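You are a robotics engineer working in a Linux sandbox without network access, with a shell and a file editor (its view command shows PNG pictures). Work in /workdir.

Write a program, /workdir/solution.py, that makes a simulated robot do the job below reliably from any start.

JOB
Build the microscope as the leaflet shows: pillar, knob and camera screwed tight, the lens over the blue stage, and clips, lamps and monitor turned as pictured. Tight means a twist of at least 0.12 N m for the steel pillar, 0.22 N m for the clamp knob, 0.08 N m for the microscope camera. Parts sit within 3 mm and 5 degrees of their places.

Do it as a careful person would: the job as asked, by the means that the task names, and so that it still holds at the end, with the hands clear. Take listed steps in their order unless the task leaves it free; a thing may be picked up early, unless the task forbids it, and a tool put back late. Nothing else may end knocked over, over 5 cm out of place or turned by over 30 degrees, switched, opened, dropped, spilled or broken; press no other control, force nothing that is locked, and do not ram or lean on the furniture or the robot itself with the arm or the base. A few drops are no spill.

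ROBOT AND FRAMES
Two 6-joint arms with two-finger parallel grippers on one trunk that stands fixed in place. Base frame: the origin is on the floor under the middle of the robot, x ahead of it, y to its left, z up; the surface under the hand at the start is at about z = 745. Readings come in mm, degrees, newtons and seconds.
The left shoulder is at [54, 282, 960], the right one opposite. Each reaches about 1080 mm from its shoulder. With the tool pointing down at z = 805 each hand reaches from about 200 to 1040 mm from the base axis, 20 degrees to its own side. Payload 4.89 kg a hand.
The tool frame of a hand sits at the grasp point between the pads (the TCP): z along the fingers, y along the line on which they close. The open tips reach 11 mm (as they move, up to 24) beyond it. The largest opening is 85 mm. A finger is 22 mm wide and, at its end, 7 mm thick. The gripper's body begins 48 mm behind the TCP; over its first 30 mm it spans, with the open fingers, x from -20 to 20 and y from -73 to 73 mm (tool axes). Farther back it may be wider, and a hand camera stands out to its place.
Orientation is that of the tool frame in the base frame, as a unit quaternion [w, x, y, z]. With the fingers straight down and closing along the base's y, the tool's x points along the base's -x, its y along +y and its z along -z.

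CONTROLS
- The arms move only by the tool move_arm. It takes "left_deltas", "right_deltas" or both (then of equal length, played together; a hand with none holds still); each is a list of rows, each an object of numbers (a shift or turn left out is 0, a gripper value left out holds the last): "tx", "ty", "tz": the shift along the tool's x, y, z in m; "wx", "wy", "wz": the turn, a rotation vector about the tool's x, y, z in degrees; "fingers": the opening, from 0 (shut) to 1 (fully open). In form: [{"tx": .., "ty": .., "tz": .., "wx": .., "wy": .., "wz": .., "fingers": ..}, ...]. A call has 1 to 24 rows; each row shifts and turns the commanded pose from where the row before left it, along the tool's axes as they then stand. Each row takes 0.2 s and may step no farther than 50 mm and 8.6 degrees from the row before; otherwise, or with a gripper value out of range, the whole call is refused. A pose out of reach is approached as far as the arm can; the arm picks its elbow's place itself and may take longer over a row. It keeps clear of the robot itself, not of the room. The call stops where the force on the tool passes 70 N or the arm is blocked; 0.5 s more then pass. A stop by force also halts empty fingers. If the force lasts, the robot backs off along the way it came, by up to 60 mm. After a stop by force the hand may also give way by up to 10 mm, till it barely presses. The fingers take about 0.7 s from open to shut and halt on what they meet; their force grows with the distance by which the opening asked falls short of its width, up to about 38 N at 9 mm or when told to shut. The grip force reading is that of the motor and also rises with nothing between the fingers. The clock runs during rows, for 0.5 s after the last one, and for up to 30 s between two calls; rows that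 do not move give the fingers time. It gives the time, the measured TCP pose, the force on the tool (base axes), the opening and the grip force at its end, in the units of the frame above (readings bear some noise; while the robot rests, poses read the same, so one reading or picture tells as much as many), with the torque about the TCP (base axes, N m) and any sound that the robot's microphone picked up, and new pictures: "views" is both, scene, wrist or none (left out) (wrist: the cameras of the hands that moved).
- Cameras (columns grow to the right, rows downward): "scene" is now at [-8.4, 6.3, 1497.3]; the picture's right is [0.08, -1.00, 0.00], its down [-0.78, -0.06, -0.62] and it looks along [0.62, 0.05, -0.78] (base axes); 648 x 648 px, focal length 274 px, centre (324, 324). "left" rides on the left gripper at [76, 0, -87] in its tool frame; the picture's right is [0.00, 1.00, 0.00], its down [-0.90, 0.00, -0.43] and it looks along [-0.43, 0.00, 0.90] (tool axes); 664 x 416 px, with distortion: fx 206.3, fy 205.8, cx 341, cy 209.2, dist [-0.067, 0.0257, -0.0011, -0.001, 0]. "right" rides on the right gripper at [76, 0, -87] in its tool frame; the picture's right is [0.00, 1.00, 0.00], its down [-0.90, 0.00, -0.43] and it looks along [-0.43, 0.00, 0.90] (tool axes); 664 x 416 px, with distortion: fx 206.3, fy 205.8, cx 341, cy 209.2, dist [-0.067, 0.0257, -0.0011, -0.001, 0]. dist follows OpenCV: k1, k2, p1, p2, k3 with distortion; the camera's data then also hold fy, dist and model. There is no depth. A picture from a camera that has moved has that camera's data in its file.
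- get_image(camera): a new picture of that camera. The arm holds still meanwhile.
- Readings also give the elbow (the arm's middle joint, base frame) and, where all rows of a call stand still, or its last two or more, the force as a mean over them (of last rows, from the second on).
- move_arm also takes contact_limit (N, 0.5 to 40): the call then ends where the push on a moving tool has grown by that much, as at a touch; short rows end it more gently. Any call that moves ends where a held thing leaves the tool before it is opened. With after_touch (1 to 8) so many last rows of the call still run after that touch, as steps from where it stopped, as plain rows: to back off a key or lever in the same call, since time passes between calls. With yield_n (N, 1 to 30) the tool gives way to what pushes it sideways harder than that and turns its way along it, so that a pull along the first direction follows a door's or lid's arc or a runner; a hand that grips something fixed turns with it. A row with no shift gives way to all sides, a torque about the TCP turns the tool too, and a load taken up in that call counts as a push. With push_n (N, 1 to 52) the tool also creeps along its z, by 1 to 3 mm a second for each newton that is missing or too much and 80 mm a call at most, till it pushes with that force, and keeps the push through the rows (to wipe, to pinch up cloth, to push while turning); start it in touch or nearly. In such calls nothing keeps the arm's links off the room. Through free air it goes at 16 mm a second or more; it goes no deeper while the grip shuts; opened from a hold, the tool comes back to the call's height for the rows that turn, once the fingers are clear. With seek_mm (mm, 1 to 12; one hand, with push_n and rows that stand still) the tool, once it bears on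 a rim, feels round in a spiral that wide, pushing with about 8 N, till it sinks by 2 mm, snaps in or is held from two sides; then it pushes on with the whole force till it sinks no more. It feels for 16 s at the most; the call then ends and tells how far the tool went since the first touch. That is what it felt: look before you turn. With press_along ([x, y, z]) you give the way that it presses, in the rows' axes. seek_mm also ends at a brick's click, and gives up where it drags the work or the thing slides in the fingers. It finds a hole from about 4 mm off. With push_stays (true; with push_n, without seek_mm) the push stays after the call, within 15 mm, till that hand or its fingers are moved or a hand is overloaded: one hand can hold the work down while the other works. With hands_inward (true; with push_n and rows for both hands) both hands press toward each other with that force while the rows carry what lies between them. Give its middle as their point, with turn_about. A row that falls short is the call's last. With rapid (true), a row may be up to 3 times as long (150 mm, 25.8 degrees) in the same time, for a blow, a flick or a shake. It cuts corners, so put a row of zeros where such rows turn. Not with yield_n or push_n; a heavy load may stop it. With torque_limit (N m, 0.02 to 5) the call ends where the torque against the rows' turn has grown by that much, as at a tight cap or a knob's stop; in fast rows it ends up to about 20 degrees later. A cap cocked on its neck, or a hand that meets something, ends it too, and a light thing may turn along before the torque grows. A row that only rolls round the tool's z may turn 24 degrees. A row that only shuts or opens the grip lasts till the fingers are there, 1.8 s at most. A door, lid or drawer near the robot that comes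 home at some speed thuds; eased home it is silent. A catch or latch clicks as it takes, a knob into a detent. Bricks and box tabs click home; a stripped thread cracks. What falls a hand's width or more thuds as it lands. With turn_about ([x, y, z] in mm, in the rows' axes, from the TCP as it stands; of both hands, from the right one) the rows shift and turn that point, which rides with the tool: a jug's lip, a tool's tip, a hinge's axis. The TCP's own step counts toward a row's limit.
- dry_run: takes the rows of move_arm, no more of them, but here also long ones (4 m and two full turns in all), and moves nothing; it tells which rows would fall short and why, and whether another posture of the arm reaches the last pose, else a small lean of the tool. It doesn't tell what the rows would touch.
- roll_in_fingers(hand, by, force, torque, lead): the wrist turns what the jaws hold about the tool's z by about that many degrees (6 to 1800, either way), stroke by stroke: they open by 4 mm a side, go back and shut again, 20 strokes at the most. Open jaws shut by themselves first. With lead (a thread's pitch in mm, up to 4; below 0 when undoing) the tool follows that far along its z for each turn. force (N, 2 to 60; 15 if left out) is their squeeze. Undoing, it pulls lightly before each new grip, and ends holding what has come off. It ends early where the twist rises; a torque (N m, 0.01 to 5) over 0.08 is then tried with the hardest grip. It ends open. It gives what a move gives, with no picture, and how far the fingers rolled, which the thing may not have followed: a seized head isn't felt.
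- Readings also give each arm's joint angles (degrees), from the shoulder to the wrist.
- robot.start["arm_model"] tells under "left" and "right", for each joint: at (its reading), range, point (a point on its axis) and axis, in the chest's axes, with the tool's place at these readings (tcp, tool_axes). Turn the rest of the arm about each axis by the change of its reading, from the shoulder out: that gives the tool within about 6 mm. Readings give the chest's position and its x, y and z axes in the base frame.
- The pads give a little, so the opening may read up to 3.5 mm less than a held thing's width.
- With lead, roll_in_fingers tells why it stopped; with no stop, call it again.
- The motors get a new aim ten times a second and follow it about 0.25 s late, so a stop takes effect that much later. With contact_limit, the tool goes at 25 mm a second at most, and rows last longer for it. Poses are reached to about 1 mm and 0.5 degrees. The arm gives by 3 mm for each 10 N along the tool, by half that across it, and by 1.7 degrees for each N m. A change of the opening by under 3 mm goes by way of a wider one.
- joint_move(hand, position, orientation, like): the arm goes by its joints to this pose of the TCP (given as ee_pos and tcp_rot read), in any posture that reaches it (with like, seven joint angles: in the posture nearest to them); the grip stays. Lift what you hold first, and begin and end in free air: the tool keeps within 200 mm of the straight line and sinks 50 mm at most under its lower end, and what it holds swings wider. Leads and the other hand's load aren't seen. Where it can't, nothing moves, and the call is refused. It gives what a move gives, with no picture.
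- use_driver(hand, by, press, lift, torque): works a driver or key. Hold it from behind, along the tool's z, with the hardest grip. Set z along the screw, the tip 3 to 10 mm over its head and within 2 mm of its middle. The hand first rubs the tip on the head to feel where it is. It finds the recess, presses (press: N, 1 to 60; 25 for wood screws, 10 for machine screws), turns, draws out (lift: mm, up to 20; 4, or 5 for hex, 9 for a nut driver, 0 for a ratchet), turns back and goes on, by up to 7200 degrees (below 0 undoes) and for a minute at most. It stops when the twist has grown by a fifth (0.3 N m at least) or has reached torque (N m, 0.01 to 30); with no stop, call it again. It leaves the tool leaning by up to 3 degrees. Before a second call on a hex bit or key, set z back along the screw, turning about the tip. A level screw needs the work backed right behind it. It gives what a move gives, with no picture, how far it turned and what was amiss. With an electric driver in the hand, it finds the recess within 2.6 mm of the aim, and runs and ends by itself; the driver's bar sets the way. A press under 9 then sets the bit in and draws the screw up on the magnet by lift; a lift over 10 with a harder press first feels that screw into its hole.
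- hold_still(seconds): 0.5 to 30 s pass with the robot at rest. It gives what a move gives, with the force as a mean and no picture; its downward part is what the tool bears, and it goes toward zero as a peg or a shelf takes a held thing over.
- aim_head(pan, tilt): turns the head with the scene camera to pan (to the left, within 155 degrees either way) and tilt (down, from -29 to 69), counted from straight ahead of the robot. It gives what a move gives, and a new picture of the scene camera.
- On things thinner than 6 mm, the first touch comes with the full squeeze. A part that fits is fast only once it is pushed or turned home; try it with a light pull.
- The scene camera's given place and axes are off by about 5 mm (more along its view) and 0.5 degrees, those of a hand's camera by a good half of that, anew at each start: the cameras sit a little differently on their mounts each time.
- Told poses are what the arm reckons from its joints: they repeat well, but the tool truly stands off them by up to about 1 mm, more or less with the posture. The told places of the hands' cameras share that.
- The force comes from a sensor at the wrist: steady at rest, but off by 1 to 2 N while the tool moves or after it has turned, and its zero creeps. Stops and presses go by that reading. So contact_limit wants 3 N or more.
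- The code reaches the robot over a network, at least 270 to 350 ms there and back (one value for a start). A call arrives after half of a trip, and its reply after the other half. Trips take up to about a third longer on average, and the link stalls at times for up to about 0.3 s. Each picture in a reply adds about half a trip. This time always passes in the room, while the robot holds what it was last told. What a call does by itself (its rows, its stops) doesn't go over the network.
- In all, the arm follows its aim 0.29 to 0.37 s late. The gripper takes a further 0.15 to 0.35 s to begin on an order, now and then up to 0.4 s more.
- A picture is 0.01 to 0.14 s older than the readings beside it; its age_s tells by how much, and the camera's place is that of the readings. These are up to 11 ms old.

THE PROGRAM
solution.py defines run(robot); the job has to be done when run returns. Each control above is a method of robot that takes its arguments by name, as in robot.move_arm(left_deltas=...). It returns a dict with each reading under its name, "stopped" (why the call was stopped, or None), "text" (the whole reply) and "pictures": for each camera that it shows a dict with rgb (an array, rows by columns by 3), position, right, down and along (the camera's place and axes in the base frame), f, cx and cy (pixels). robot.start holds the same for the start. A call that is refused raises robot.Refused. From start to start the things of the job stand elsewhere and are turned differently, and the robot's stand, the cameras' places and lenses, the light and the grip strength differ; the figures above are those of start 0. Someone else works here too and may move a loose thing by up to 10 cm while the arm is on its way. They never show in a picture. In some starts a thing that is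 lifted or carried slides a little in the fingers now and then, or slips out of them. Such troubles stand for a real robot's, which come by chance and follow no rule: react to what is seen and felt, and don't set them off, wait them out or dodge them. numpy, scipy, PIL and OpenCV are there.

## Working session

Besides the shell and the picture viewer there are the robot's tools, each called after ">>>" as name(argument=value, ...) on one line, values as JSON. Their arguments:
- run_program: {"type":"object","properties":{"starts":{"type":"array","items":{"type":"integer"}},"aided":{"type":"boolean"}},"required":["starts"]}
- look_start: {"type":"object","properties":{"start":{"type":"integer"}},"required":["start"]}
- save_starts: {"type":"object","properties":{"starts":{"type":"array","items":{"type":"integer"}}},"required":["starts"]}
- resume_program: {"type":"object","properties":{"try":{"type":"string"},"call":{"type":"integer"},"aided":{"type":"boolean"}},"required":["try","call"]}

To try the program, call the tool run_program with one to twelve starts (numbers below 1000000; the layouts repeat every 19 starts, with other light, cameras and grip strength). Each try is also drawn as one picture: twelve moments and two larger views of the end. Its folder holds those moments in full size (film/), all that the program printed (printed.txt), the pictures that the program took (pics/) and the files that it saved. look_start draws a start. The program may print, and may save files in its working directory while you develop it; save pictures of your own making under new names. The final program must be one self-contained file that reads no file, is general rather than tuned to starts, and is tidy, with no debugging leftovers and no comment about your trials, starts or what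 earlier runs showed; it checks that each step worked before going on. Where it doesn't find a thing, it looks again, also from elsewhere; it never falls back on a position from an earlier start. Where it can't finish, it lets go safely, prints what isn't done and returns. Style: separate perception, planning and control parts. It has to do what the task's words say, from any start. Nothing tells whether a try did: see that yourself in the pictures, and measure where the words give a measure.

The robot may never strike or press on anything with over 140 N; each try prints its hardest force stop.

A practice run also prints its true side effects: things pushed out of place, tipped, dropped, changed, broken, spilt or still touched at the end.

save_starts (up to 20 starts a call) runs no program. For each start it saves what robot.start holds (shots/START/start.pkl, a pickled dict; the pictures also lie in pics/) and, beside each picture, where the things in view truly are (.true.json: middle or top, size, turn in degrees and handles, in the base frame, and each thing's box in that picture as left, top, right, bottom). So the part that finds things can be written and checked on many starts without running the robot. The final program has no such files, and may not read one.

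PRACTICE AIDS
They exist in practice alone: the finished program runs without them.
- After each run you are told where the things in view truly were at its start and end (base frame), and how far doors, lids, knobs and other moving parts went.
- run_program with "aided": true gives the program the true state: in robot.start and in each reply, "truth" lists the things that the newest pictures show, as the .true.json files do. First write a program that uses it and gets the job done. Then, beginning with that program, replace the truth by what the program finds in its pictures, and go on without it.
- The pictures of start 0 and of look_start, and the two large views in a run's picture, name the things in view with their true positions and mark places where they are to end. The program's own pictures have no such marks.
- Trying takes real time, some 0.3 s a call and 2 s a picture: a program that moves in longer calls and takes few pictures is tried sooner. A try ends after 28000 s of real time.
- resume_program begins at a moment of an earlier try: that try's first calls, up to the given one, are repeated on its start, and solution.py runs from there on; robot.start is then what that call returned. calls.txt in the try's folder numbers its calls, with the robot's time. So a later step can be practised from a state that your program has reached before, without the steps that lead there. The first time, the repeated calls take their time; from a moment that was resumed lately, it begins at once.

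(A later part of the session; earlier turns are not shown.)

```bash
cd /workdir && cat src/a_*.py src/b_*.py
```

```text
"""Builds the board microscope of the leaflet with two arms.

Parts of the file: geometry and shapes, perception, planning, control, and the job itself.
Lengths are in mm, angles in degrees, poses are 4 x 4 matrices.
"""
import heapq
import itertools
from dataclasses import dataclass, field, replace
from functools import cached_property, lru_cache

import cv2
import numpy as np
from scipy import ndimage
from scipy.spatial import cKDTree
from scipy.spatial.transform import Rotation

# ======================================================================================
# Geometry
# ======================================================================================

X, Y, Z = np.eye(3)
ORIGIN = np.zeros(3)


def unit(v):
    v = np.asarray(v, float)
    return v / np.maximum(np.linalg.norm(v, axis=-1, keepdims=True), 1e-9)


def norm(v):
    return float(np.linalg.norm(v))


def shift(x=0.0, y=0.0, z=0.0):
    pose = np.eye(4)
    pose[:3, 3] = x, y, z
    return pose


def turn(rotvec, about=ORIGIN):
    """The turn by a rotation vector in degrees about a point."""
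    pose = np.eye(4)
    pose[:3, :3] = cv2.Rodrigues(np.radians(np.asarray(rotvec, float)))[0]
    pose[:3, 3] = about - pose[:3, :3] @ about
    return pose


def frame(x, z, origin):
    """The pose with this z axis whose x axis is nearest to the given one."""
    z = unit(z)
    y = unit(np.cross(z, x))
    pose = np.eye(4)
    pose[:3] = np.column_stack([np.cross(y, z), y, z, origin])
    return pose


def inverse(pose):
    out = np.eye(4)
    out[:3, :3] = pose[:3, :3].T
    out[:3, 3] = -pose[:3, :3].T @ pose[:3, 3]
    return out


def carry(pose, points):
    return np.asarray(points, float) @ pose[:3, :3].T + pose[:3, 3]


def rotvec_of(pose):
    return Rotation.from_matrix(pose[:3, :3]).as_rotvec(degrees=True)


def angle_between(a, b):
    return float(np.degrees(np.arccos(np.clip(unit(a) @ unit(b), -1, 1))))


def heading(v):
    return float(np.degrees(np.arctan2(v[1], v[0])))


def wrap(angle, period=360.0):
    return (angle + period / 2) % period - period / 2


def gap(a, b):
    """Distance and angle between two poses."""
    return norm(a[:3, 3] - b[:3, 3]), norm(rotvec_of(inverse(a) @ b))


def swing(a, b, about=ORIGIN):
    """The smallest turn that takes direction a to direction b."""
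    return turn(unit(np.cross(a, b)) * angle_between(a, b), about)


def between(a, b, step, angle):
    """Evenly spaced poses after a, up to and including b."""
    length, swept = gap(a, b)
    count = max(1, int(np.ceil(max(length / step, swept / angle) - 1e-6)))
    spin = rotvec_of(inverse(a) @ b)
    return [shift(*(b[:3, 3] - a[:3, 3]) * t) @ a @ turn(spin * t) for t in np.arange(1, count + 1) / count]


# ======================================================================================
# Shapes
# ======================================================================================

def fractions(length, spacing, least=1):
    count = max(least, int(length / spacing + 0.37))
    return (np.arange(count) + 0.5) / count


def line_edge(a, b, spacing, r0=0.0, r1=0.0, facing=ORIGIN):
    """Edge samples as rows of point, tangent, radius of the rounding, and the way that a rounded corner faces."""
    t = fractions(norm(b - a), spacing)[:, None]
    return np.vstack([np.hstack([a + t * (b - a), 0 * t + side * unit(b - a), r0 + t * (r1 - r0), 0 * t + facing])
                      for side in ((1, -1) if r0 else (1,))])


def circle_edge(pose, radius, spacing):
    a = 2 * np.pi * fractions(2 * np.pi * radius, spacing, 8)[:, None]
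    u, v = pose[:3, 0], pose[:3, 1]
    points = pose[:3, 3] + radius * (u * np.cos(a) + v * np.sin(a))
    return np.hstack([points, v * np.cos(a) - u * np.sin(a), np.zeros((len(a), 4))])


@dataclass
class Rod:
    """A cylinder or cone from a to b, possibly bored. `rims` tells which of its ends show an edge."""
    a: tuple
    b: tuple
    radius: float
    colour: str = None
    end_radius: float = None
    bore: float = 0.0
    rims: str = "ab"

    def __post_init__(self):
        self.a, self.b = np.array(self.a, float), np.array(self.b, float)
        self.end_radius = self.end_radius or self.radius
        self.length = norm(self.b - self.a)
        axis = unit(self.b - self.a)
        self.pose = frame(X if abs(axis[0]) < 0.9 else Y, axis, self.a)

    def planes(self):
        axis = self.pose[:3, 2]
        a = np.arange(14)[:, None] * 2 * np.pi / 14
        out = self.pose[:3, 0] * np.cos(a) + self.pose[:3, 1] * np.sin(a)
        sides = unit(out - axis * (self.end_radius - self.radius) / self.length)
        return np.vstack([sides, -axis, axis]), np.vstack([self.a + out * self.radius * 0.978, self.a, self.b])

    def edges(self, spacing):
        rows = [line_edge(self.a, self.b, spacing, self.radius, self.end_radius)]
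        for end, height, radius in (("a", 0, self.radius), ("b", self.length, self.end_radius)):
            if end in self.rims:
                rows += [circle_edge(self.pose @ shift(z=height), r, spacing) for r in (radius, self.bore) if r]
        return np.vstack(rows)

    def skin(self, spacing):
        steps = np.linspace(0, 1, int(self.length / spacing) + 2)
        rings = [(t * self.length, self.radius + t * (self.end_radius - self.radius)) for t in steps]
        for height, radius in (rings[0], rings[-1]):
            rings += [(height, self.bore + t * (radius - self.bore)) for t in fractions(radius - self.bore, spacing)]
        return np.vstack([circle_edge(self.pose @ shift(z=h), r, spacing)[:, :3] for h, r in rings])


@dataclass
class Block:
    """A box over three ranges. `soft` rounds all of its edges, `corner` the upright ones alone."""
    x: tuple
    y: tuple
    z: tuple
    colour: str = None
    soft: float = 0.0
    corner: float = 0.0
    pose: np.ndarray = field(default_factory=lambda: np.eye(4))

    def __post_init__(self):
        ranges = np.sort(np.array([self.x, self.y, self.z], float))
        self.half = (ranges[:, 1] - ranges[:, 0]) / 2
        self.pose = self.pose @ shift(*ranges.mean(1))

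    def planes(self):
        normals = np.vstack([np.eye(3), -np.eye(3)])
        points = normals * (self.half - 0.3 * self.soft)
        if self.corner:
            signs = np.array([(i, j, 0) for i in (-1, 1) for j in (-1, 1)])
            normals = np.vstack([normals, unit(signs)])
            points = np.vstack([points, signs * (self.half - 0.33 * self.corner)])
        return normals @ self.pose[:3, :3].T, carry(self.pose, points)

    def edges(self, spacing):
        core, rows = self.half - self.soft, []
        inner = self.half - [self.corner, self.corner, self.soft] if self.corner else core
        for k, axis in enumerate(np.eye(3)):
            half, radius = (inner, self.corner) if self.corner and k == 2 else (core, self.soft)
            for signs in itertools.product((-1, 1), repeat=2):
                side = np.insert(signs, k, 0)
                a, b = carry(self.pose, [side * half - axis * inner, side * half + axis * inner])
                rows.append(line_edge(a, b, spacing, radius, radius, self.pose[:3, :3] @ unit(side)))
        return np.vstack(rows)

    def rim(self, level):
        """Points in order round the bottom face (level -1) or the top face (level 1)."""
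        bearings = np.radians([quarter + step for quarter in range(0, 450, 90) for step in (1, 30, 60, 89)])
        out = np.column_stack([np.cos(bearings), np.sin(bearings), 0 * bearings])
        corners = np.sign(out) * (self.half - self.corner) + self.corner * out + level * self.half * Z
        return carry(self.pose, np.linspace(corners[:16], corners[1:17], 24, axis=1).reshape(-1, 3))

    def skin(self, spacing):
        steps = [np.linspace(-1, 1, int(2 * h / spacing) + 2) for h in self.half]
        grid = np.stack(np.meshgrid(*steps), -1).reshape(-1, 3)
        return carry(self.pose, grid[np.abs(grid).max(1) == 1] * self.half)


def post(z0, z1, radius, colour=None, at=(0, 0), **options):
    return Rod((*at, z0), (*at, z1), radius, colour, **options)


class Shape:
    """A union of convex solids, with samples of its edges and of its skin."""

    def __init__(self, solids, spacing=2.0):
        self.solids, self.spacing = solids, spacing
        planes = [solid.planes() for solid in solids]
        most = max(len(normals) for normals, _ in planes)
        self.normals = np.array([np.resize(n, (most, 3)) for n, _ in planes], np.float32)
        self.offsets = np.array([np.resize((n * p).sum(1), most) for n, p in planes], np.float32)
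        self.edges = np.vstack([solid.edges(spacing) for solid in solids])
        self.skins = [solid.skin(2 * spacing) for solid in solids]
        self.skin = np.vstack(self.skins)
        self.core = np.vstack([(skin + skin.mean(0))[::3] / 2 for skin in self.skins])
        self.low, self.high = self.skin.min(0), self.skin.max(0)
        self.middle = (self.low + self.high) / 2
        self.reach = np.linalg.norm(self.skin - self.middle, axis=1).max()

    @cached_property
    def slab(self):
        return Shape(self.solids[:1], self.spacing)

    @cached_property
    def fittings(self):
        return Shape(self.solids[1:], self.spacing)

    def heights(self, points):
        """How far each point lies outside each plane: solids by planes by points."""
        return self.normals @ np.asarray(points, np.float32).T - self.offsets[:, :, None]

    def distance(self, points):
        return self.heights(points).max(1).min(0)

    def hides(self, points, eye, margin=-0.25):
        """Whether the shape, grown by the margin, lies between each point and the eye."""
        near, far = self.heights(points) - margin, self.heights(eye[None]) - margin
        slope = near - far
        slope[np.abs(slope) < 1e-6] = 1e-6
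        crossing = near / slope
        enter = np.where(slope > 0, crossing, 0).max(1)
        leave = np.where(slope < 0, crossing, 1).min(1)
        return (np.maximum(enter, 0) < np.minimum(leave, 1)).any(0)

    def outline(self, eye):
        """Points and tangents of all edges as they lie for this eye, hidden ones included."""
        points, tangents, radii, facing = np.split(self.edges, [3, 6, 7], axis=1)
        sight = eye - points
        sight -= tangents * (sight * tangents).sum(1, keepdims=True)
        lean = np.minimum(radii / np.maximum(np.linalg.norm(sight, axis=1, keepdims=True), 1e-6), 1)
        sight = unit(sight)
        out = sight * lean + np.cross(tangents, sight) * np.sqrt(1 - lean ** 2)
        real = (radii[:, 0] == 0) | (lean[:, 0] < 0.9) & ((out * facing).sum(1) >= 0.69 * (facing ** 2).sum(1))
        return (points + radii * out)[real], tangents[real]


@dataclass(eq=False)
class Body:
    """A shape at a pose."""
    shape: Shape
    pose: np.ndarray

    @property
    def middle(self):
        return carry(self.pose, self.shape.middle)

    def skin(self):
        return carry(self.pose, self.shape.skin)

    def distance(self, points):
        return self.shape.distance(carry(inverse(self.pose), points))

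    def hides(self, points, eye, margin):
        sight = unit(points - eye)
        near = np.linalg.norm(np.cross(sight, self.middle - eye), axis=1) < self.shape.reach + margin
        hidden = np.zeros(len(points), bool)
        if near.any():
            back = inverse(self.pose)
            hidden[near] = self.shape.hides(carry(back, points[near]), carry(back, eye), margin)
        return hidden


# ======================================================================================
# The gripper, the kit and the leaflet's plan
# ======================================================================================

TABLE_HEIGHT = 745.0
FULL_OPENING = 85
PAD_HALF_WIDTH, PAD_LENGTH, PAD_THICKNESS = 11.0, 37.5, 7.0
HAND_CAMERA = np.array([76.0, 0.0, -87.0])
POINTING_DOWN = frame(-X, -Z, ORIGIN)


def tip_reach(opening):
    """How far the finger tips stand beyond the TCP; they swing forward as they close."""
    return float(np.sqrt(57.5 ** 2 - (opening / 2 - 5.7) ** 2) - 32.8)


def link(a, b, half_width, half_thickness):
    a, b = np.array([0, *a]), np.array([0, *b])
    return Block((-half_width, half_width), (-half_thickness, half_thickness), (-4, norm(b - a) + 4),
                 pose=frame(X, b - a, a))


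def pad_solids(opening):
    half, tip = opening / 2, tip_reach(opening)
    return [Block((-PAD_HALF_WIDTH, PAD_HALF_WIDTH), (s * half, s * (half + PAD_THICKNESS)), (tip - PAD_LENGTH, tip))
            for s in (-1, 1)]


@lru_cache(maxsize=None)
def gripper_shape(opening):
    half, tip = opening / 2, tip_reach(opening)
    solids = pad_solids(opening) + [post(-95, -72, 39, end_radius=33), Block((-18, 18), (-20, 20), (-72, -52))]
    for s in (-1, 1):
        solids += [Block((-7.5, 7.5), (s * (half + 7), s * (half + 14)), (tip - 44, tip - 7)),
                   Block((-10, 10), (s * (half + 2), s * (half + 28)), (tip - 57, tip - 44)),
                   link((s * 13.2, -77.3), (s * (half + 7.5), tip - 44.5), 19.5, 6),
                   link((s * (56 + 0.08 * opening), -64 - 0.27 * opening), (s * (half + 25.5), tip - 51), 13.5, 7)]
    return Shape(solids, 2.5)


WRIST = Shape([post(-142, -95, 40), Block((-54, -39), (-20, 20), (-120, -84)), Block((39, 80), (-13, 13), (-135, -100)),
               Block((-14, 14), (-14, 14), (-24, 2), pose=shift(*HAND_CAMERA) @ turn(-25.5 * Y))], 4.0)
OPEN_PADS = Shape(pad_solids(FULL_OPENING), 1.5)


@dataclass
class Grip:
    """A stretch of a part, from a to b, that the pads can pinch.

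    `spots` are the places for the finger tips, in mm from a, best first. Flat faces are `across` a direction.
    """
    a: tuple
    b: tuple
    width: int
    spots: tuple
    across: tuple = None
    cost: float = 0.0

    def __post_init__(self):
        self.a, self.b = np.array(self.a, float), np.array(self.b, float)
        self.length, self.axis = norm(self.b - self.a), unit(self.b - self.a)


def waist(z0, z1, width, heights, **options):
    return Grip((0, 0, z0), (0, 0, z1), width, tuple(h - z0 for h in heights), **options)


@dataclass
class Thread:
    """`torque` is the twist to give, safely above the one asked for; `press` keeps a loose host from spinning."""
    pitch: float
    torque: float
    press: float = 0.0


UPRIGHT, UPSIDE_DOWN = np.eye(4), turn(180 * X)
ON_SIDE, ON_OTHER_SIDE = turn(90 * X), turn(-90 * X)


@dataclass(eq=False)
class Kind:
    """A kind of thing. Its frame has z up as built, and its origin under its hub."""
    name: str
    shape: Shape
    rests: tuple = (UPRIGHT,)   # the ways it can lie on a flat surface
    period: float = 360.0       # it looks the same after this turn about z; 0 if round
    reversible: bool = False    # whether either end may be up
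    grips: tuple = ()
    lean: float = 16.0          # how far from its axis the tool may point when fitting it
    entry: float = 0.0          # height above its seat at which it first meets its host
    proud: float = 0.0          # height above its seat down to which the hand can push it
    thread: Thread = None
    balance: tuple = None       # its centre of mass, if it is heavy enough to swing in the fingers
    stands: bool = True         # whether it can stand upright without a peg
    twins: tuple = ()           # turns after which it looks much the same


def board(half_width, pegs, rails=()):
    solids = [Block((-half_width, half_width), (-132.5, 132.5), (0, 10), "wood")]
    solids += [post(10, top, 3, at=(x, y)) for x, y, top in pegs]
    solids += [Block((x - 2.5, x + 2.5), (-92.5 - half, -92.5 + half), (10, 18)) for x, half in rails]
    return Shape(solids, 4.0)


def lamp_solids():
    neck = [(0, 0, 31), (0, 0, 61), (2.5, 0, 67), (13, 0, 76)]
    return [post(0, 26, 8, "dark", bore=3.4, rims="a"), post(26, 31, 8, "dark", end_radius=4, rims="b"),
            *(Rod(a, b, 3, "steel", rims="") for a, b in zip(neck, neck[1:])),
            Rod((14.3, 0, 75.4), (18, 0, 72), 3.5, end_radius=7.8, rims=""),
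            Rod((18, 0, 72), (30, 0, 61), 7.8, "dark", rims="b")]


TABLE = Kind("table", Shape([Block((-312, 312), (-625, 625), (-1, 0), "table")], 15.0), period=180)
LEAFLET = Kind("leaflet", Shape([Block((0, 300), (-210, 210), (-2, 0), "white", pose=turn(-62 * Y)),
                                 Block((0, 193), (-210, 210), (0, 3)),
                                 Block((0, 270), (-210, 210), (0, 2), pose=shift(193) @ turn(-101 * Y))], 8.0))
PEG_BOARD = Kind("peg board", board(110, [(x, y, 28) for x in (-85, 20) for y in (-22.5, 42.5)] + [(-10, 109.5, 28)],
                                    [(-70, 18), (-40, 18), (41, 9), (59, 9)]), period=180)
PARTS_BOARD = Kind("parts board", board(120, [(-85, 97.5, 22)]), period=180)
BASE = Kind("base", Shape([
    Block((-85, 85), (-78.7, 127.2), (3, 19), "white", soft=2.7, corner=16), post(19, 21.4, 33, bore=29.5),
    post(19, 27, 20, at=(0, 100)), post(27, 39, 4, at=(0, 100)),
    *(post(19, 30.6, 2.7, at=(s * 52, 0)) for s in (-1, 1)), *(post(19, 36.6, 3.1, at=(s * 66, 52)) for s in (-1, 1))]))

PLATE = Kind("stage plate", Shape([post(0, 6, 29, "blue")]), period=0, reversible=True,
             grips=(waist(0, 6, 58, [2.0]),), lean=1, entry=2.4, proud=0.7)
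CLIP = Kind("stage clip", Shape([post(0, 18, 7, "steel", bore=2.9), Block((5, 36), (-4.6, 4.6), (6.3, 7.3), "steel")],
                                1.5),
            rests=(UPRIGHT, ON_SIDE, ON_OTHER_SIDE, UPSIDE_DOWN), grips=(waist(0, 18, 14, [5, 9, 12, 14, 16, 2]),),
            entry=11.6, twins=(turn(180 * Z, 14.5 * X), *(turn(angle * X, 9 * Z) for angle in (90, 180, 270))))
LAMP = Kind("spot lamp", Shape(lamp_solids(), 1.5), rests=(ON_SIDE, ON_OTHER_SIDE, UPRIGHT),
            grips=(waist(0, 26, 16, [15, 18, 21, 11]), Grip((18, 0, 72), (30, 0, 61), 16, (8, 4, 12), cost=1.5),
                   waist(33, 60, 6, [46], cost=2.0)),
            lean=66, entry=17.6, stands=False, twins=tuple(turn(angle * Z) for angle in (-135, 135, 180)))
PILLAR = Kind("steel pillar", Shape([post(0, 130, 10, "steel", bore=4), post(130, 146, 3.7, "steel")]),
              rests=(UPRIGHT, ON_SIDE), period=0, grips=(waist(0, 130, 20, [105, 80, 65]),),
              lean=61, entry=12, proud=6, thread=Thread(1.5, 0.2), balance=(0, 0, 66))
SLEEVE = Kind("spacer sleeve", Shape([post(0, 90, 15, "dark", bore=10.5)]), rests=(UPRIGHT, ON_SIDE), period=0,
              reversible=True, grips=(waist(0, 90, 30, [78, 58, 45, 30]),), entry=146)
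FOCUS_ARM = Kind("focus arm", Shape([
    post(0, 40, 20, "white", bore=10.2), post(0, 24, 25, "white", at=(0, -100), bore=18),
    Block((-12, 12), (-81, -14), (0, 24), "white"), Block((14, 87), (-8, 8), (0, 13.5), "white"),
    post(13.5, 32, 3, at=(78.5, 0)), *(Rod((s * 12, -48, 12), (s * 26, -48, 12), 11, "dark") for s in (-1, 1))]),
    rests=(UPRIGHT, turn(168 * X)), grips=(waist(0, 40, 40, [16, 26]),), entry=56, balance=(5, -40, 14))
WASHER = Kind("brass washer", Shape([post(0, 3, 16.7, "brass", bore=4.2)], 1.5), period=0, reversible=True,
              grips=(waist(0, 3, 34, [-2.0]),), lean=1, entry=16, proud=2.3)
KNOB = Kind("clamp knob", Shape([post(0, 19, 17.5, "dark", bore=4)], 1.5), rests=(UPRIGHT, ON_SIDE), period=0,
            reversible=True, grips=(waist(0, 19, 35, [5, 10, 14]),), entry=13, proud=8, thread=Thread(1.25, 0.32))
LENS = Kind("zoom lens", Shape([post(0, 61, 17.3, "dark"), post(61, 73.5, 23, "steel"), post(73.5, 87, 15, "dark"),
                                post(87, 92, 12.2, "steel")]),
            rests=(UPRIGHT, turn(85 * X), UPSIDE_DOWN), period=0,
            grips=(waist(61, 73.5, 46, [63.5]), waist(0, 58, 35, [42, 30], cost=0.3)), entry=62, balance=(0, 0, 50),
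            twins=(turn(180 * X, 46 * Z),))
CAMERA = Kind("microscope camera", Shape([Block((-22, 22), (-22, 22), (6, 46), "red", soft=3),
                                          post(0, 6, 16, "steel", bore=12.3)]),
              rests=(UPRIGHT, ON_SIDE, UPSIDE_DOWN), period=90,
              grips=tuple(waist(6, 46, 44, [22, 30], across=axis) for axis in (X, Y)),
              entry=5.5, proud=2.5, thread=Thread(0.8, 0.14, press=14),
              twins=tuple(turn(spin, 26 * Z) for spin in (90 * X, -90 * X, 90 * Y, -90 * Y, 180 * X)))
MONITOR = Kind("small monitor", Shape([post(0, 50, 8, "dark", bore=3.3), Block((-54, 54), (-8, 8), (50, 118), "grey",
                                                                               soft=2)]),
               rests=(UPRIGHT, ON_SIDE, ON_OTHER_SIDE),
               grips=(waist(50, 118, 16, [92], across=Y), waist(0, 50, 16, [32, 24], cost=2.0)),
               lean=76, entry=18, balance=(0, 0, 80), stands=False)
SEARCH_ORDER = (MONITOR, FOCUS_ARM, CAMERA, PLATE, WASHER, LENS, SLEEVE, PILLAR, KNOB, LAMP, CLIP)
HOLDERS = {PEG_BOARD: (MONITOR, shift(-10, 109.5, 10)), PARTS_BOARD: (PILLAR, shift(-85, 97.5, 10))}
RING_GRIP = Grip((0, -100, 0), (0, -100, 24), 50, (8, 14))


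@dataclass(eq=False)
class Slot:
    """A place in the microscope: a seat in the frame of a host. `slack` is the turn allowed, if the turn matters."""
    kind: Kind
    host: Kind
    seat: np.ndarray
    slack: float = None


def facing_stage(x, y):
    return shift(x, y, 19) @ turn(heading((-x, -y)) * Z)


LEAFLET_STEPS = (
    Slot(PLATE, BASE, shift(z=19)),
    *(Slot(CLIP, BASE, facing_stage(s * 52, 0), 2.5) for s in (-1, 1)),
    *(Slot(LAMP, BASE, facing_stage(s * 66, 52), 2.5) for s in (-1, 1)),
    Slot(PILLAR, BASE, shift(0, 100, 27)),
    Slot(SLEEVE, PILLAR, shift()),
    Slot(FOCUS_ARM, PILLAR, shift(z=90), 0.9),
    Slot(WASHER, FOCUS_ARM, shift(z=40)),
    Slot(KNOB, FOCUS_ARM, shift(z=43)),
    Slot(LENS, FOCUS_ARM, shift(0, -100, -37.5)),
    Slot(CAMERA, LENS, shift(z=87.5)),
    Slot(MONITOR, FOCUS_ARM, shift(78.5, 0, 13.8), 2.5))
```

```bash
cd /workdir && cat src/c_*.py src/d_*.py
```

```text
# ======================================================================================
# Perception: pictures and fitting shapes to their edges
# ======================================================================================

def told_pose(picture):
    return frame(picture["right"], picture["along"], picture["position"])


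class Camera:
    """What is learnt about a camera."""

    def __init__(self):
        self.offset = np.eye(4)     # how it sits on its mount
        self.bias = np.eye(4)       # the shift that brings its arm's readings into the frame common to both arms
        self.table_colour = None


class View:
    """One picture with its camera's place, and the hand and the floors that are known to show in it."""

    def __init__(self, picture, camera, hand=None, floors=()):
        self.camera, self.told_hand, self.floors = camera, hand, floors
        self.load = None
        self.rgb = picture["rgb"]
        self.told = told_pose(picture)
        self.focal = np.array([picture["f"], picture.get("fy", picture["f"])])
        self.centre = np.array([picture["cx"], picture["cy"]]) - 0.5
        self.distortion = np.array(picture.get("dist", np.zeros(5)), float)

    @property
    def pose(self):
        return self.camera.bias @ self.told @ self.camera.offset

    @property
    def hand(self):
        return self.told_hand and Body(self.told_hand.shape, self.camera.bias @ self.told_hand.pose)

    @property
    def foreground(self):
        return [body for body in (self.hand, self.load) if body]

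    @property
    def eye(self):
        return self.pose[:3, 3]

    def project(self, points):
        local = carry(inverse(self.pose), points)
        depth = np.maximum(local[..., 2], 1e-3)
        x, y = np.clip(local[..., 0] / depth, -3, 3), np.clip(local[..., 1] / depth, -3, 3)
        k1, k2, p1, p2, k3 = self.distortion
        r2 = x * x + y * y
        radial = 1 + r2 * (k1 + r2 * (k2 + r2 * k3))
        bent = np.stack([x * radial + 2 * p1 * x * y + p2 * (r2 + 2 * x * x),
                         y * radial + p1 * (r2 + 2 * y * y) + 2 * p2 * x * y], -1)
        return bent * self.focal + self.centre

    def frames(self, pixels, border=4):
        return ((pixels > border) & (pixels < np.array(self.rgb.shape[1::-1]) - 1 - border)).all(-1)

    def sees(self, points, others=()):
        """Whether the points are in the picture with neither the hand nor another body before them."""
        seen = self.frames(self.project(points))
        for other, margin in [(body, 1.2) for body in self.foreground] + [(body, -0.3) for body in others]:
            seen[seen] = ~other.hides(points[seen], self.eye, margin)
        return seen


def sample(image, pixels, mode=cv2.INTER_LINEAR):
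    return cv2.remap(image, pixels.astype(np.float32), None, mode, borderMode=cv2.BORDER_REPLICATE)


@lru_cache(maxsize=16)
def slopes_of(view):
    """The picture's gradients to the right and downward, in 64ths of a grey level per pixel."""
    smooth = cv2.GaussianBlur((view.rgb.astype(np.float32) / 255) ** 0.8, (0, 0), 0.6)
    return [cv2.Scharr(smooth, -1, dx, 1 - dx, scale=255 * 2).astype(np.int16) for dx in (1, 0)]


class Outline:
    """The edges of a body that a view should show, and where it shows them."""

    def __init__(self, body, view, others=(), masked=True):
        self.body, self.view = body, view
        eye = carry(inverse(body.pose), view.eye)
        points, tangents = body.shape.outline(eye)
        shown = ~body.shape.hides(points, eye)
        self.whole = int(shown.sum())
        if masked:
            shown[shown] = view.sees(carry(body.pose, points[shown]), others)
        self.local, self.tangents = points[shown], tangents[shown]
        self.count = len(self.local)
        if self.count:
            self.place()
            self.trust = self.clearness()

    def place(self):
        self.points = carry(self.body.pose, self.local)
        nudged = self.view.project(self.points + np.vstack([ORIGIN, 0.05 * np.eye(3)])[:, None])
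        self.pixels = nudged[0]
        per_mm = (nudged[1:] - self.pixels) / 0.05
        along = np.einsum("ink,ni->nk", per_mm, self.tangents @ self.body.pose[:3, :3].T)
        self.along = unit(along)
        self.across = self.along[:, ::-1] * [1, -1]
        self.pull = np.einsum("ink,nk->ni", per_mm, self.across)
        self.stretch = np.minimum(np.linalg.norm(along, axis=1) / (np.linalg.norm(self.pull, axis=1) + 1e-9), 1)

    def clearness(self):
        """Lower for an edge that runs so near beside another one that the two blur together."""
        first, second = cKDTree(self.pixels).query_pairs(4.0, output_type="ndarray").T
        apart = np.abs(((self.pixels[second] - self.pixels[first]) * self.across[first]).sum(1))
        beside = (np.abs((self.across[first] * self.across[second]).sum(1)) > 0.94) & (apart > 0.7) & (apart < 3.2)
        trust = np.ones(self.count)
        trust[first[beside]] = trust[second[beside]] = 0.2
        return trust

    def match(self, search):
        """Finds for each sample the likeliest edge within so many pixels across it."""
        self.place()
        steps = np.arange(-np.ceil(search) - 0.5, np.ceil(search) + 0.6, 0.5)
        grid = self.pixels[:, None] + steps[:, None] * self.across[:, None]
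        gx, gy = (sample(slope, grid, cv2.INTER_CUBIC) / np.float32(64) for slope in slopes_of(self.view))
        nx, ny = self.across.T.astype(np.float32)[:, :, None, None]
        strength = np.sqrt(((gx * nx + gy * ny) ** 2).sum(2))
        askew = ((gx * ny - gy * nx) ** 2).sum(2)
        quality = (strength ** 2 / (strength ** 2 + 4 * askew + 9))[:, 1:-1]
        before, here, after = strength[:, :-2], strength[:, 1:-1], strength[:, 2:]
        quality = quality * ((here >= before) & (here > after))
        best = (quality * here ** 0.3 * np.exp(-(steps[1:-1] / search) ** 2)).argmax(1)
        pick = np.arange(self.count), best
        bend = np.minimum(before[pick] - 2 * here[pick] + after[pick], -1e-6)
        self.miss = steps[best + 1] + 0.25 * np.clip((before[pick] - after[pick]) / bend, -1, 1)
        self.quality = quality[pick]
        self.weight = self.quality * self.trust * self.stretch / (1 + (self.miss / (0.3 * search)) ** 2)

    def rows(self, axes):
        """Pixels that each sample moves across its edge per mm and degree of the body's motion in these axes."""
        spin = np.radians(np.cross(self.points - axes[:3, 3], self.pull))
        return np.hstack([self.pull @ axes[:3, :3], spin @ axes[:3, :3]])


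def outlines_of(body, views, others=()):
    return [outline for outline in (Outline(body, view, others) for view in views) if outline.count > 5]


def agreement(body, views, others=(), slack=1.2):
    """The share of a body's edges that the views show where they should be."""
    outlines = outlines_of(body, views, others)
    found, total = 0.0, 0.08 * max((outline.whole for outline in outlines), default=1)
    for outline in outlines:
        outline.match(2.0)
        counts = outline.stretch * np.sqrt(outline.trust)
        found += (counts * outline.quality * np.exp(-(outline.miss / slack) ** 2)).sum()
        total += counts.sum()
    return found / total


def twist(step):
    return shift(*step[:3]) @ turn(step[3:])


def motion_to_fit(bodies, views, play, others, axes, searches):
    """The motion that lays the edges of the bodies, moved as one, on those of the views.

    `play` is how far they may plausibly shift along and turn about the axes.
    """
    stiffness = np.diag(1 / np.maximum(play, 1e-3) ** 2)
    moved, total = [Body(body.shape, body.pose) for body in bodies], np.zeros(6)
    for count, search in enumerate(np.repeat(searches, 2)):
        if count % 4 == 0:
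            outlines = [outline for body in moved
                        for outline in outlines_of(body, views, [*others, *(b for b in moved if b is not body)])]
        left, right = stiffness.copy(), -stiffness @ total
        for outline in outlines:
            outline.match(search)
            rows = outline.rows(axes)
            weighted = rows.T * outline.weight / (0.5 * search) ** 2
            left += weighted @ rows
            right += weighted @ outline.miss
        total += np.linalg.solve(left, right)
        motion = axes @ twist(total) @ inverse(axes)
        for body, start in zip(moved, bodies):
            body.pose = motion @ start.pose
    return motion


def fit(body, views, play, others=(), axes=None, searches=(5, 3, 2, 1.5)):
    """A copy of the body, fitted to the views; unless other axes are given, they stand upright at its middle."""
    axes = shift(*body.middle) if axes is None else axes
    return Body(body.shape, motion_to_fit([body], views, play, others, axes, searches) @ body.pose)


def calibrate(views, base):
    """Finds how a hand's camera sits from views of the base and of the open pads; gives the base's pose."""
    camera, base = views[0].camera, Body(base.shape, base.pose)
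    first, axes = base.pose, shift(*base.middle)
    total = np.r_[np.zeros(6), camera.offset[:3, 3], rotvec_of(camera.offset)]
    for search in (10, 8, 6, 5, 4, 3, 3, 2, 2, 1.5, 1.5):
        fine = search <= 3
        stiffness = np.diag(1 / np.array([20, 20, 1 if fine else 0.05, 0.02, 0.02, 10, 4, 4, 6, 0.2, 0.2, 0.2]) ** 2)
        left, right = stiffness.copy(), -stiffness @ total
        pads = [Outline(Body(OPEN_PADS, view.hand.pose), view, masked=False) for view in views if fine]
        for outline in outlines_of(base, views) + pads:
            outline.match(search)
            rows = np.hstack([outline.rows(axes) * (outline.body is base), -outline.rows(outline.view.pose)])
            weighted = rows.T * outline.weight / (0.5 * search) ** 2 * (1 if outline.body is base else 0.2)
            left += weighted @ rows
            right += weighted @ outline.miss
        total += np.linalg.solve(left, right)
        base.pose, camera.offset = axes @ twist(total[:6]) @ inverse(axes) @ first, twist(total[6:])
    return base.pose


# ======================================================================================
# Perception: finding things by their colours
# ======================================================================================

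def ramp(value, zero, one):
    return np.clip((value - zero) / (one - zero), 0, 1)


def level_grid(low, high, cell, z):
    x, y = np.meshgrid(np.arange(low[0], high[0], cell), np.arange(low[1], high[1], cell), indexing="ij")
    return np.stack([x, y, np.full(x.shape, z)], -1)


def learn_table_colour(views):
    """Takes the bluer part of what a camera shows of the work area as the table."""
    points = level_grid((350, -520), (850, 520), 12, TABLE_HEIGHT).reshape(-1, 3)
    rgb = np.vstack([sample(cv2.blur(v.rgb, (3, 3)), v.project(points)[None])[0][v.sees(points)] for v in views]) + 3.0
    blueness = rgb[:, 2] / rgb[:, 0]
    views[0].camera.table_colour = np.median(rgb[blueness > 0.87 * np.percentile(blueness, 85)], axis=0)


def hull_of(view, points):
    points = points[(points - view.eye) @ view.pose[:3, 2] > 5]
    return [cv2.convexHull(view.project(points).round().astype(np.int32))] if len(points) > 2 else []


def blank_out(mask, view, bodies):
    for body in bodies:
        for skin in body.shape.skins:
            cv2.fillPoly(mask, hull_of(view, carry(body.pose, skin)), 0)
    return mask


def floor_labels(view):
    """Numbers each pixel by the floor whose top it looks at; 0 for their sides, the hand and the room beyond."""
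    labels = np.full(view.rgb.shape[:2], not view.floors, np.uint8)
    for number, floor in enumerate(view.floors, 1):
        slab = floor.shape.solids[0]
        for level, label in ((-1, 0), (1, number)):
            rim = [view.project(carry(floor.pose, slab.rim(level))).round().astype(np.int32)]
            cv2.polylines(cv2.fillPoly(labels, rim, label), rim, True, 0, 3)
    return blank_out(labels, view, view.foreground)


def background(rgb, labels):
    """The median colour round each pixel on its own floor; a chequer of black and white keeps other pixels neutral."""
    small, result = rgb[::2, ::2], rgb.copy()
    chequer = (np.indices(small.shape[:2]).sum(0) % 2 * 255).astype(np.uint8)[..., None]
    for label in range(1, labels.max() + 1):
        median = cv2.medianBlur(np.where(labels[::2, ::2, None] == label, small, chequer), 25)
        cv2.copyTo(cv2.resize(median, rgb.shape[1::-1]), np.uint8(labels == label), result)
    return result


@lru_cache(maxsize=20)
def colours_of(view):
    """For each named colour, a picture of how well each pixel matches it, from 0 to 255.

    Steel mirrors its surroundings, so it is known only by standing out from the floor.
    """
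    smooth, labels = cv2.GaussianBlur(view.rgb, (0, 0), 0.8), floor_labels(view)

    def tones(rgb):
        rgb = (rgb + np.float32(3)) / view.camera.table_colour.astype(np.float32)
        red, green, blue = cv2.split(cv2.log(rgb))
        light = cv2.log(sum(cv2.split(rgb)) / 3)
        return light, blue - red - 0.15 * light, green - (red + blue) / 2

    light, cool, tint = tones(smooth)
    light_around, cool_around, _ = tones(background(smooth, labels))
    plain = ramp(np.abs(tint), 0.2, 0.1)
    black = ramp(light, -0.75, -1.1)
    grey = np.maximum(ramp(cool, -0.8, -0.62) * ramp(cool, -0.12, -0.28), black) * plain
    striking = np.where(labels, ramp(np.hypot(light - light_around, 2 * (cool - cool_around)), 0.12, 0.35), 0.5)
    maps = dict(table=ramp(np.abs(cool), 0.3, 0.15), wood=ramp(np.abs(cool + 0.9), 0.3, 0.17) * plain * (1 - black),
                grey=grey, white=grey * ramp(light, -0.3, 0.15), dark=grey * ramp(light, 0.45, -0.1),
                steel=striking * plain * ramp(light, -1.3, -0.7) * ramp(cool, -0.05, -0.2),
                red=ramp(tint, -0.1, -0.25), brass=ramp(tint, 0.12, 0.25), blue=ramp(cool, 0.2, 0.38))
    return {name: (255 * match).astype(np.uint8) for name, match in maps.items()}


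def unexplained(view, known):
    """A mask of the pixels that should show a bare floor."""
    return cv2.erode(blank_out(np.uint8(255) * (floor_labels(view) > 0), view, known), np.ones((3, 3), np.uint8))


class Evidence:
    """Level maps over a part of the table of how far the views agree that a point shows a colour."""

    def __init__(self, views, low, high, cell, known=()):
        self.views, self.cell, self.low = views, cell, np.array(low[:2], float)
        self.coarse = level_grid(self.low + 3.5 * cell, np.add(high[:2], 8 * cell), 8 * cell, TABLE_HEIGHT)
        self.size = 8 * np.array(self.coarse.shape[:2])
        self.masks = [unexplained(view, known) for view in views]
        self.layers, self.pictures = {}, {}

    def layer(self, colour, height):
        height = 2 * self.cell * round(height / (2 * self.cell))
        if colour not in self.pictures:
            self.pictures[colour] = [cv2.merge([colours_of(view)[colour] & mask, mask])
                                     for view, mask in zip(self.views, self.masks)]
        if (colour, height) not in self.layers:
            points, total = self.coarse + height * Z, np.zeros((*self.size, 2), np.float32)
            for view, picture in zip(self.views, self.pictures[colour]):
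                near = np.minimum(300 / np.linalg.norm(points - view.eye, axis=-1), 1.3) ** 3
                weight = np.maximum(near, 0.2 / len(self.views) ** 2) * ((points - view.eye) @ view.pose[:3, 2] > 30)
                pixels, weight = (cv2.resize(m.astype(np.float32), self.size[::-1].tolist())
                                  for m in (view.project(points), np.dstack([weight, weight])))
                total += cv2.remap(picture, pixels, None, cv2.INTER_LINEAR) * weight
            self.layers[colour, height] = (255 * (total[..., 0] + 1.5) / (total[..., 1] + 6)).astype(np.uint8)
        return self.layers[colour, height]


def laid(kind, rest):
    """The pose of a part that lies this way on the plane z = 0, with its middle over the origin."""
    return shift(*-carry(rest, kind.shape.middle)[:2], -carry(rest, kind.shape.skin)[:, 2].min()) @ rest


def thinned(rows, count):
    return rows[np.linspace(0, len(rows), min(count, len(rows)), endpoint=False).astype(int)]


def template(kind, pose, margin):
    """Probes (colour, point, weight): points of the part that show a colour, and points beside it that don't."""
    above = carry(inverse(pose), [1, 2, 1e5])
    up, inside, beside = unit(above), [], []
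    for solid in (solid for solid in kind.shape.solids if solid.colour):
        shape = Shape([solid], margin)
        points, tangents = shape.outline(above)
        out = margin * unit(np.cross(tangents, up))
        points, out = np.vstack([points, points]), np.vstack([out, -out])
        free = ~shape.hides(points + out - 300 * up, above, margin / 2) & (kind.shape.distance(points + out) > margin / 2)
        chosen = thinned(np.flatnonzero(free), int(2.2 * np.sqrt(free.sum())) + 1)
        inside += [(solid.colour, p) for p in (points - 0.7 * out)[chosen]]
        beside += [(solid.colour, p) for p in (points + 1.3 * out)[chosen]]
        if isinstance(solid, Rod):
            inside += [(solid.colour, solid.a + t * (solid.b - solid.a)) for t in fractions(solid.length, 14, 0)]
    return [(colour, carry(pose, point), sign / len(probes))
            for sign, probes in ((1, inside), (-0.8, beside)) for colour, point in probes]


def candidates(kind, evidence, lifts, count):
    """Rough poses at which the colours fit the kind best, with their scores."""
    cell, found = evidence.cell, []
    for rest in kind.rests:
        pose = laid(kind, rest)
        probes = template(kind, pose, 1.6 * cell)
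        border = int(max(norm(point[:2]) for _, point, _ in probes) / cell) + 2
        period = kind.period if abs(rest[2, 2]) > 0.99 else 180 if kind.reversible else 360
        yaws = np.linspace(0, period, max(1, int(np.radians(period) * min(border, 24) / 2.5)), endpoint=False)
        best, choice = np.full(evidence.size, -1, np.float32), np.zeros(evidence.size, np.int16)
        options = list(itertools.product(lifts, yaws))
        padded = lru_cache(None)(lambda colour, z: np.pad(evidence.layer(colour, z), border, constant_values=64))
        for index, (lift, yaw) in enumerate(options):
            sums = np.zeros((2, *evidence.size), np.uint16)
            cells = np.round(carry(turn(yaw * Z), [point for _, point, _ in probes]) / cell).astype(int) + border
            for (colour, point, weight), (i, j, _) in zip(probes, cells):
                layer = padded(colour, 2 * cell * round((point[2] + lift) / (2 * cell)))
                sums[int(weight < 0)] += layer[i:i + evidence.size[0], j:j + evidence.size[1]]
            score = sums[0] * np.float32(probes[0][2] / 255) + sums[1] * np.float32(probes[-1][2] / 255)
            choice[score > best] = index
            best = np.maximum(best, score)
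        peaks = np.argwhere((best == cv2.dilate(best, np.ones((5, 5), np.uint8))) & (best > 0.12))
        for peak in peaks[np.argsort(-best[tuple(peaks.T)])[:count]]:
            lift, yaw = options[choice[tuple(peak)]]
            place = shift(*(evidence.low + peak * cell), TABLE_HEIGHT + lift)
            found.append((float(best[tuple(peak)]), place @ turn(yaw * Z) @ pose))
    found.sort(key=lambda candidate: -candidate[0])
    middles = np.array([carry(pose, kind.shape.middle) for _, pose in found])
    return [found[i] for i in range(len(found))
            if (np.linalg.norm(middles[:i] - middles[i], axis=1) < kind.shape.reach).sum() < 4][:count]
```

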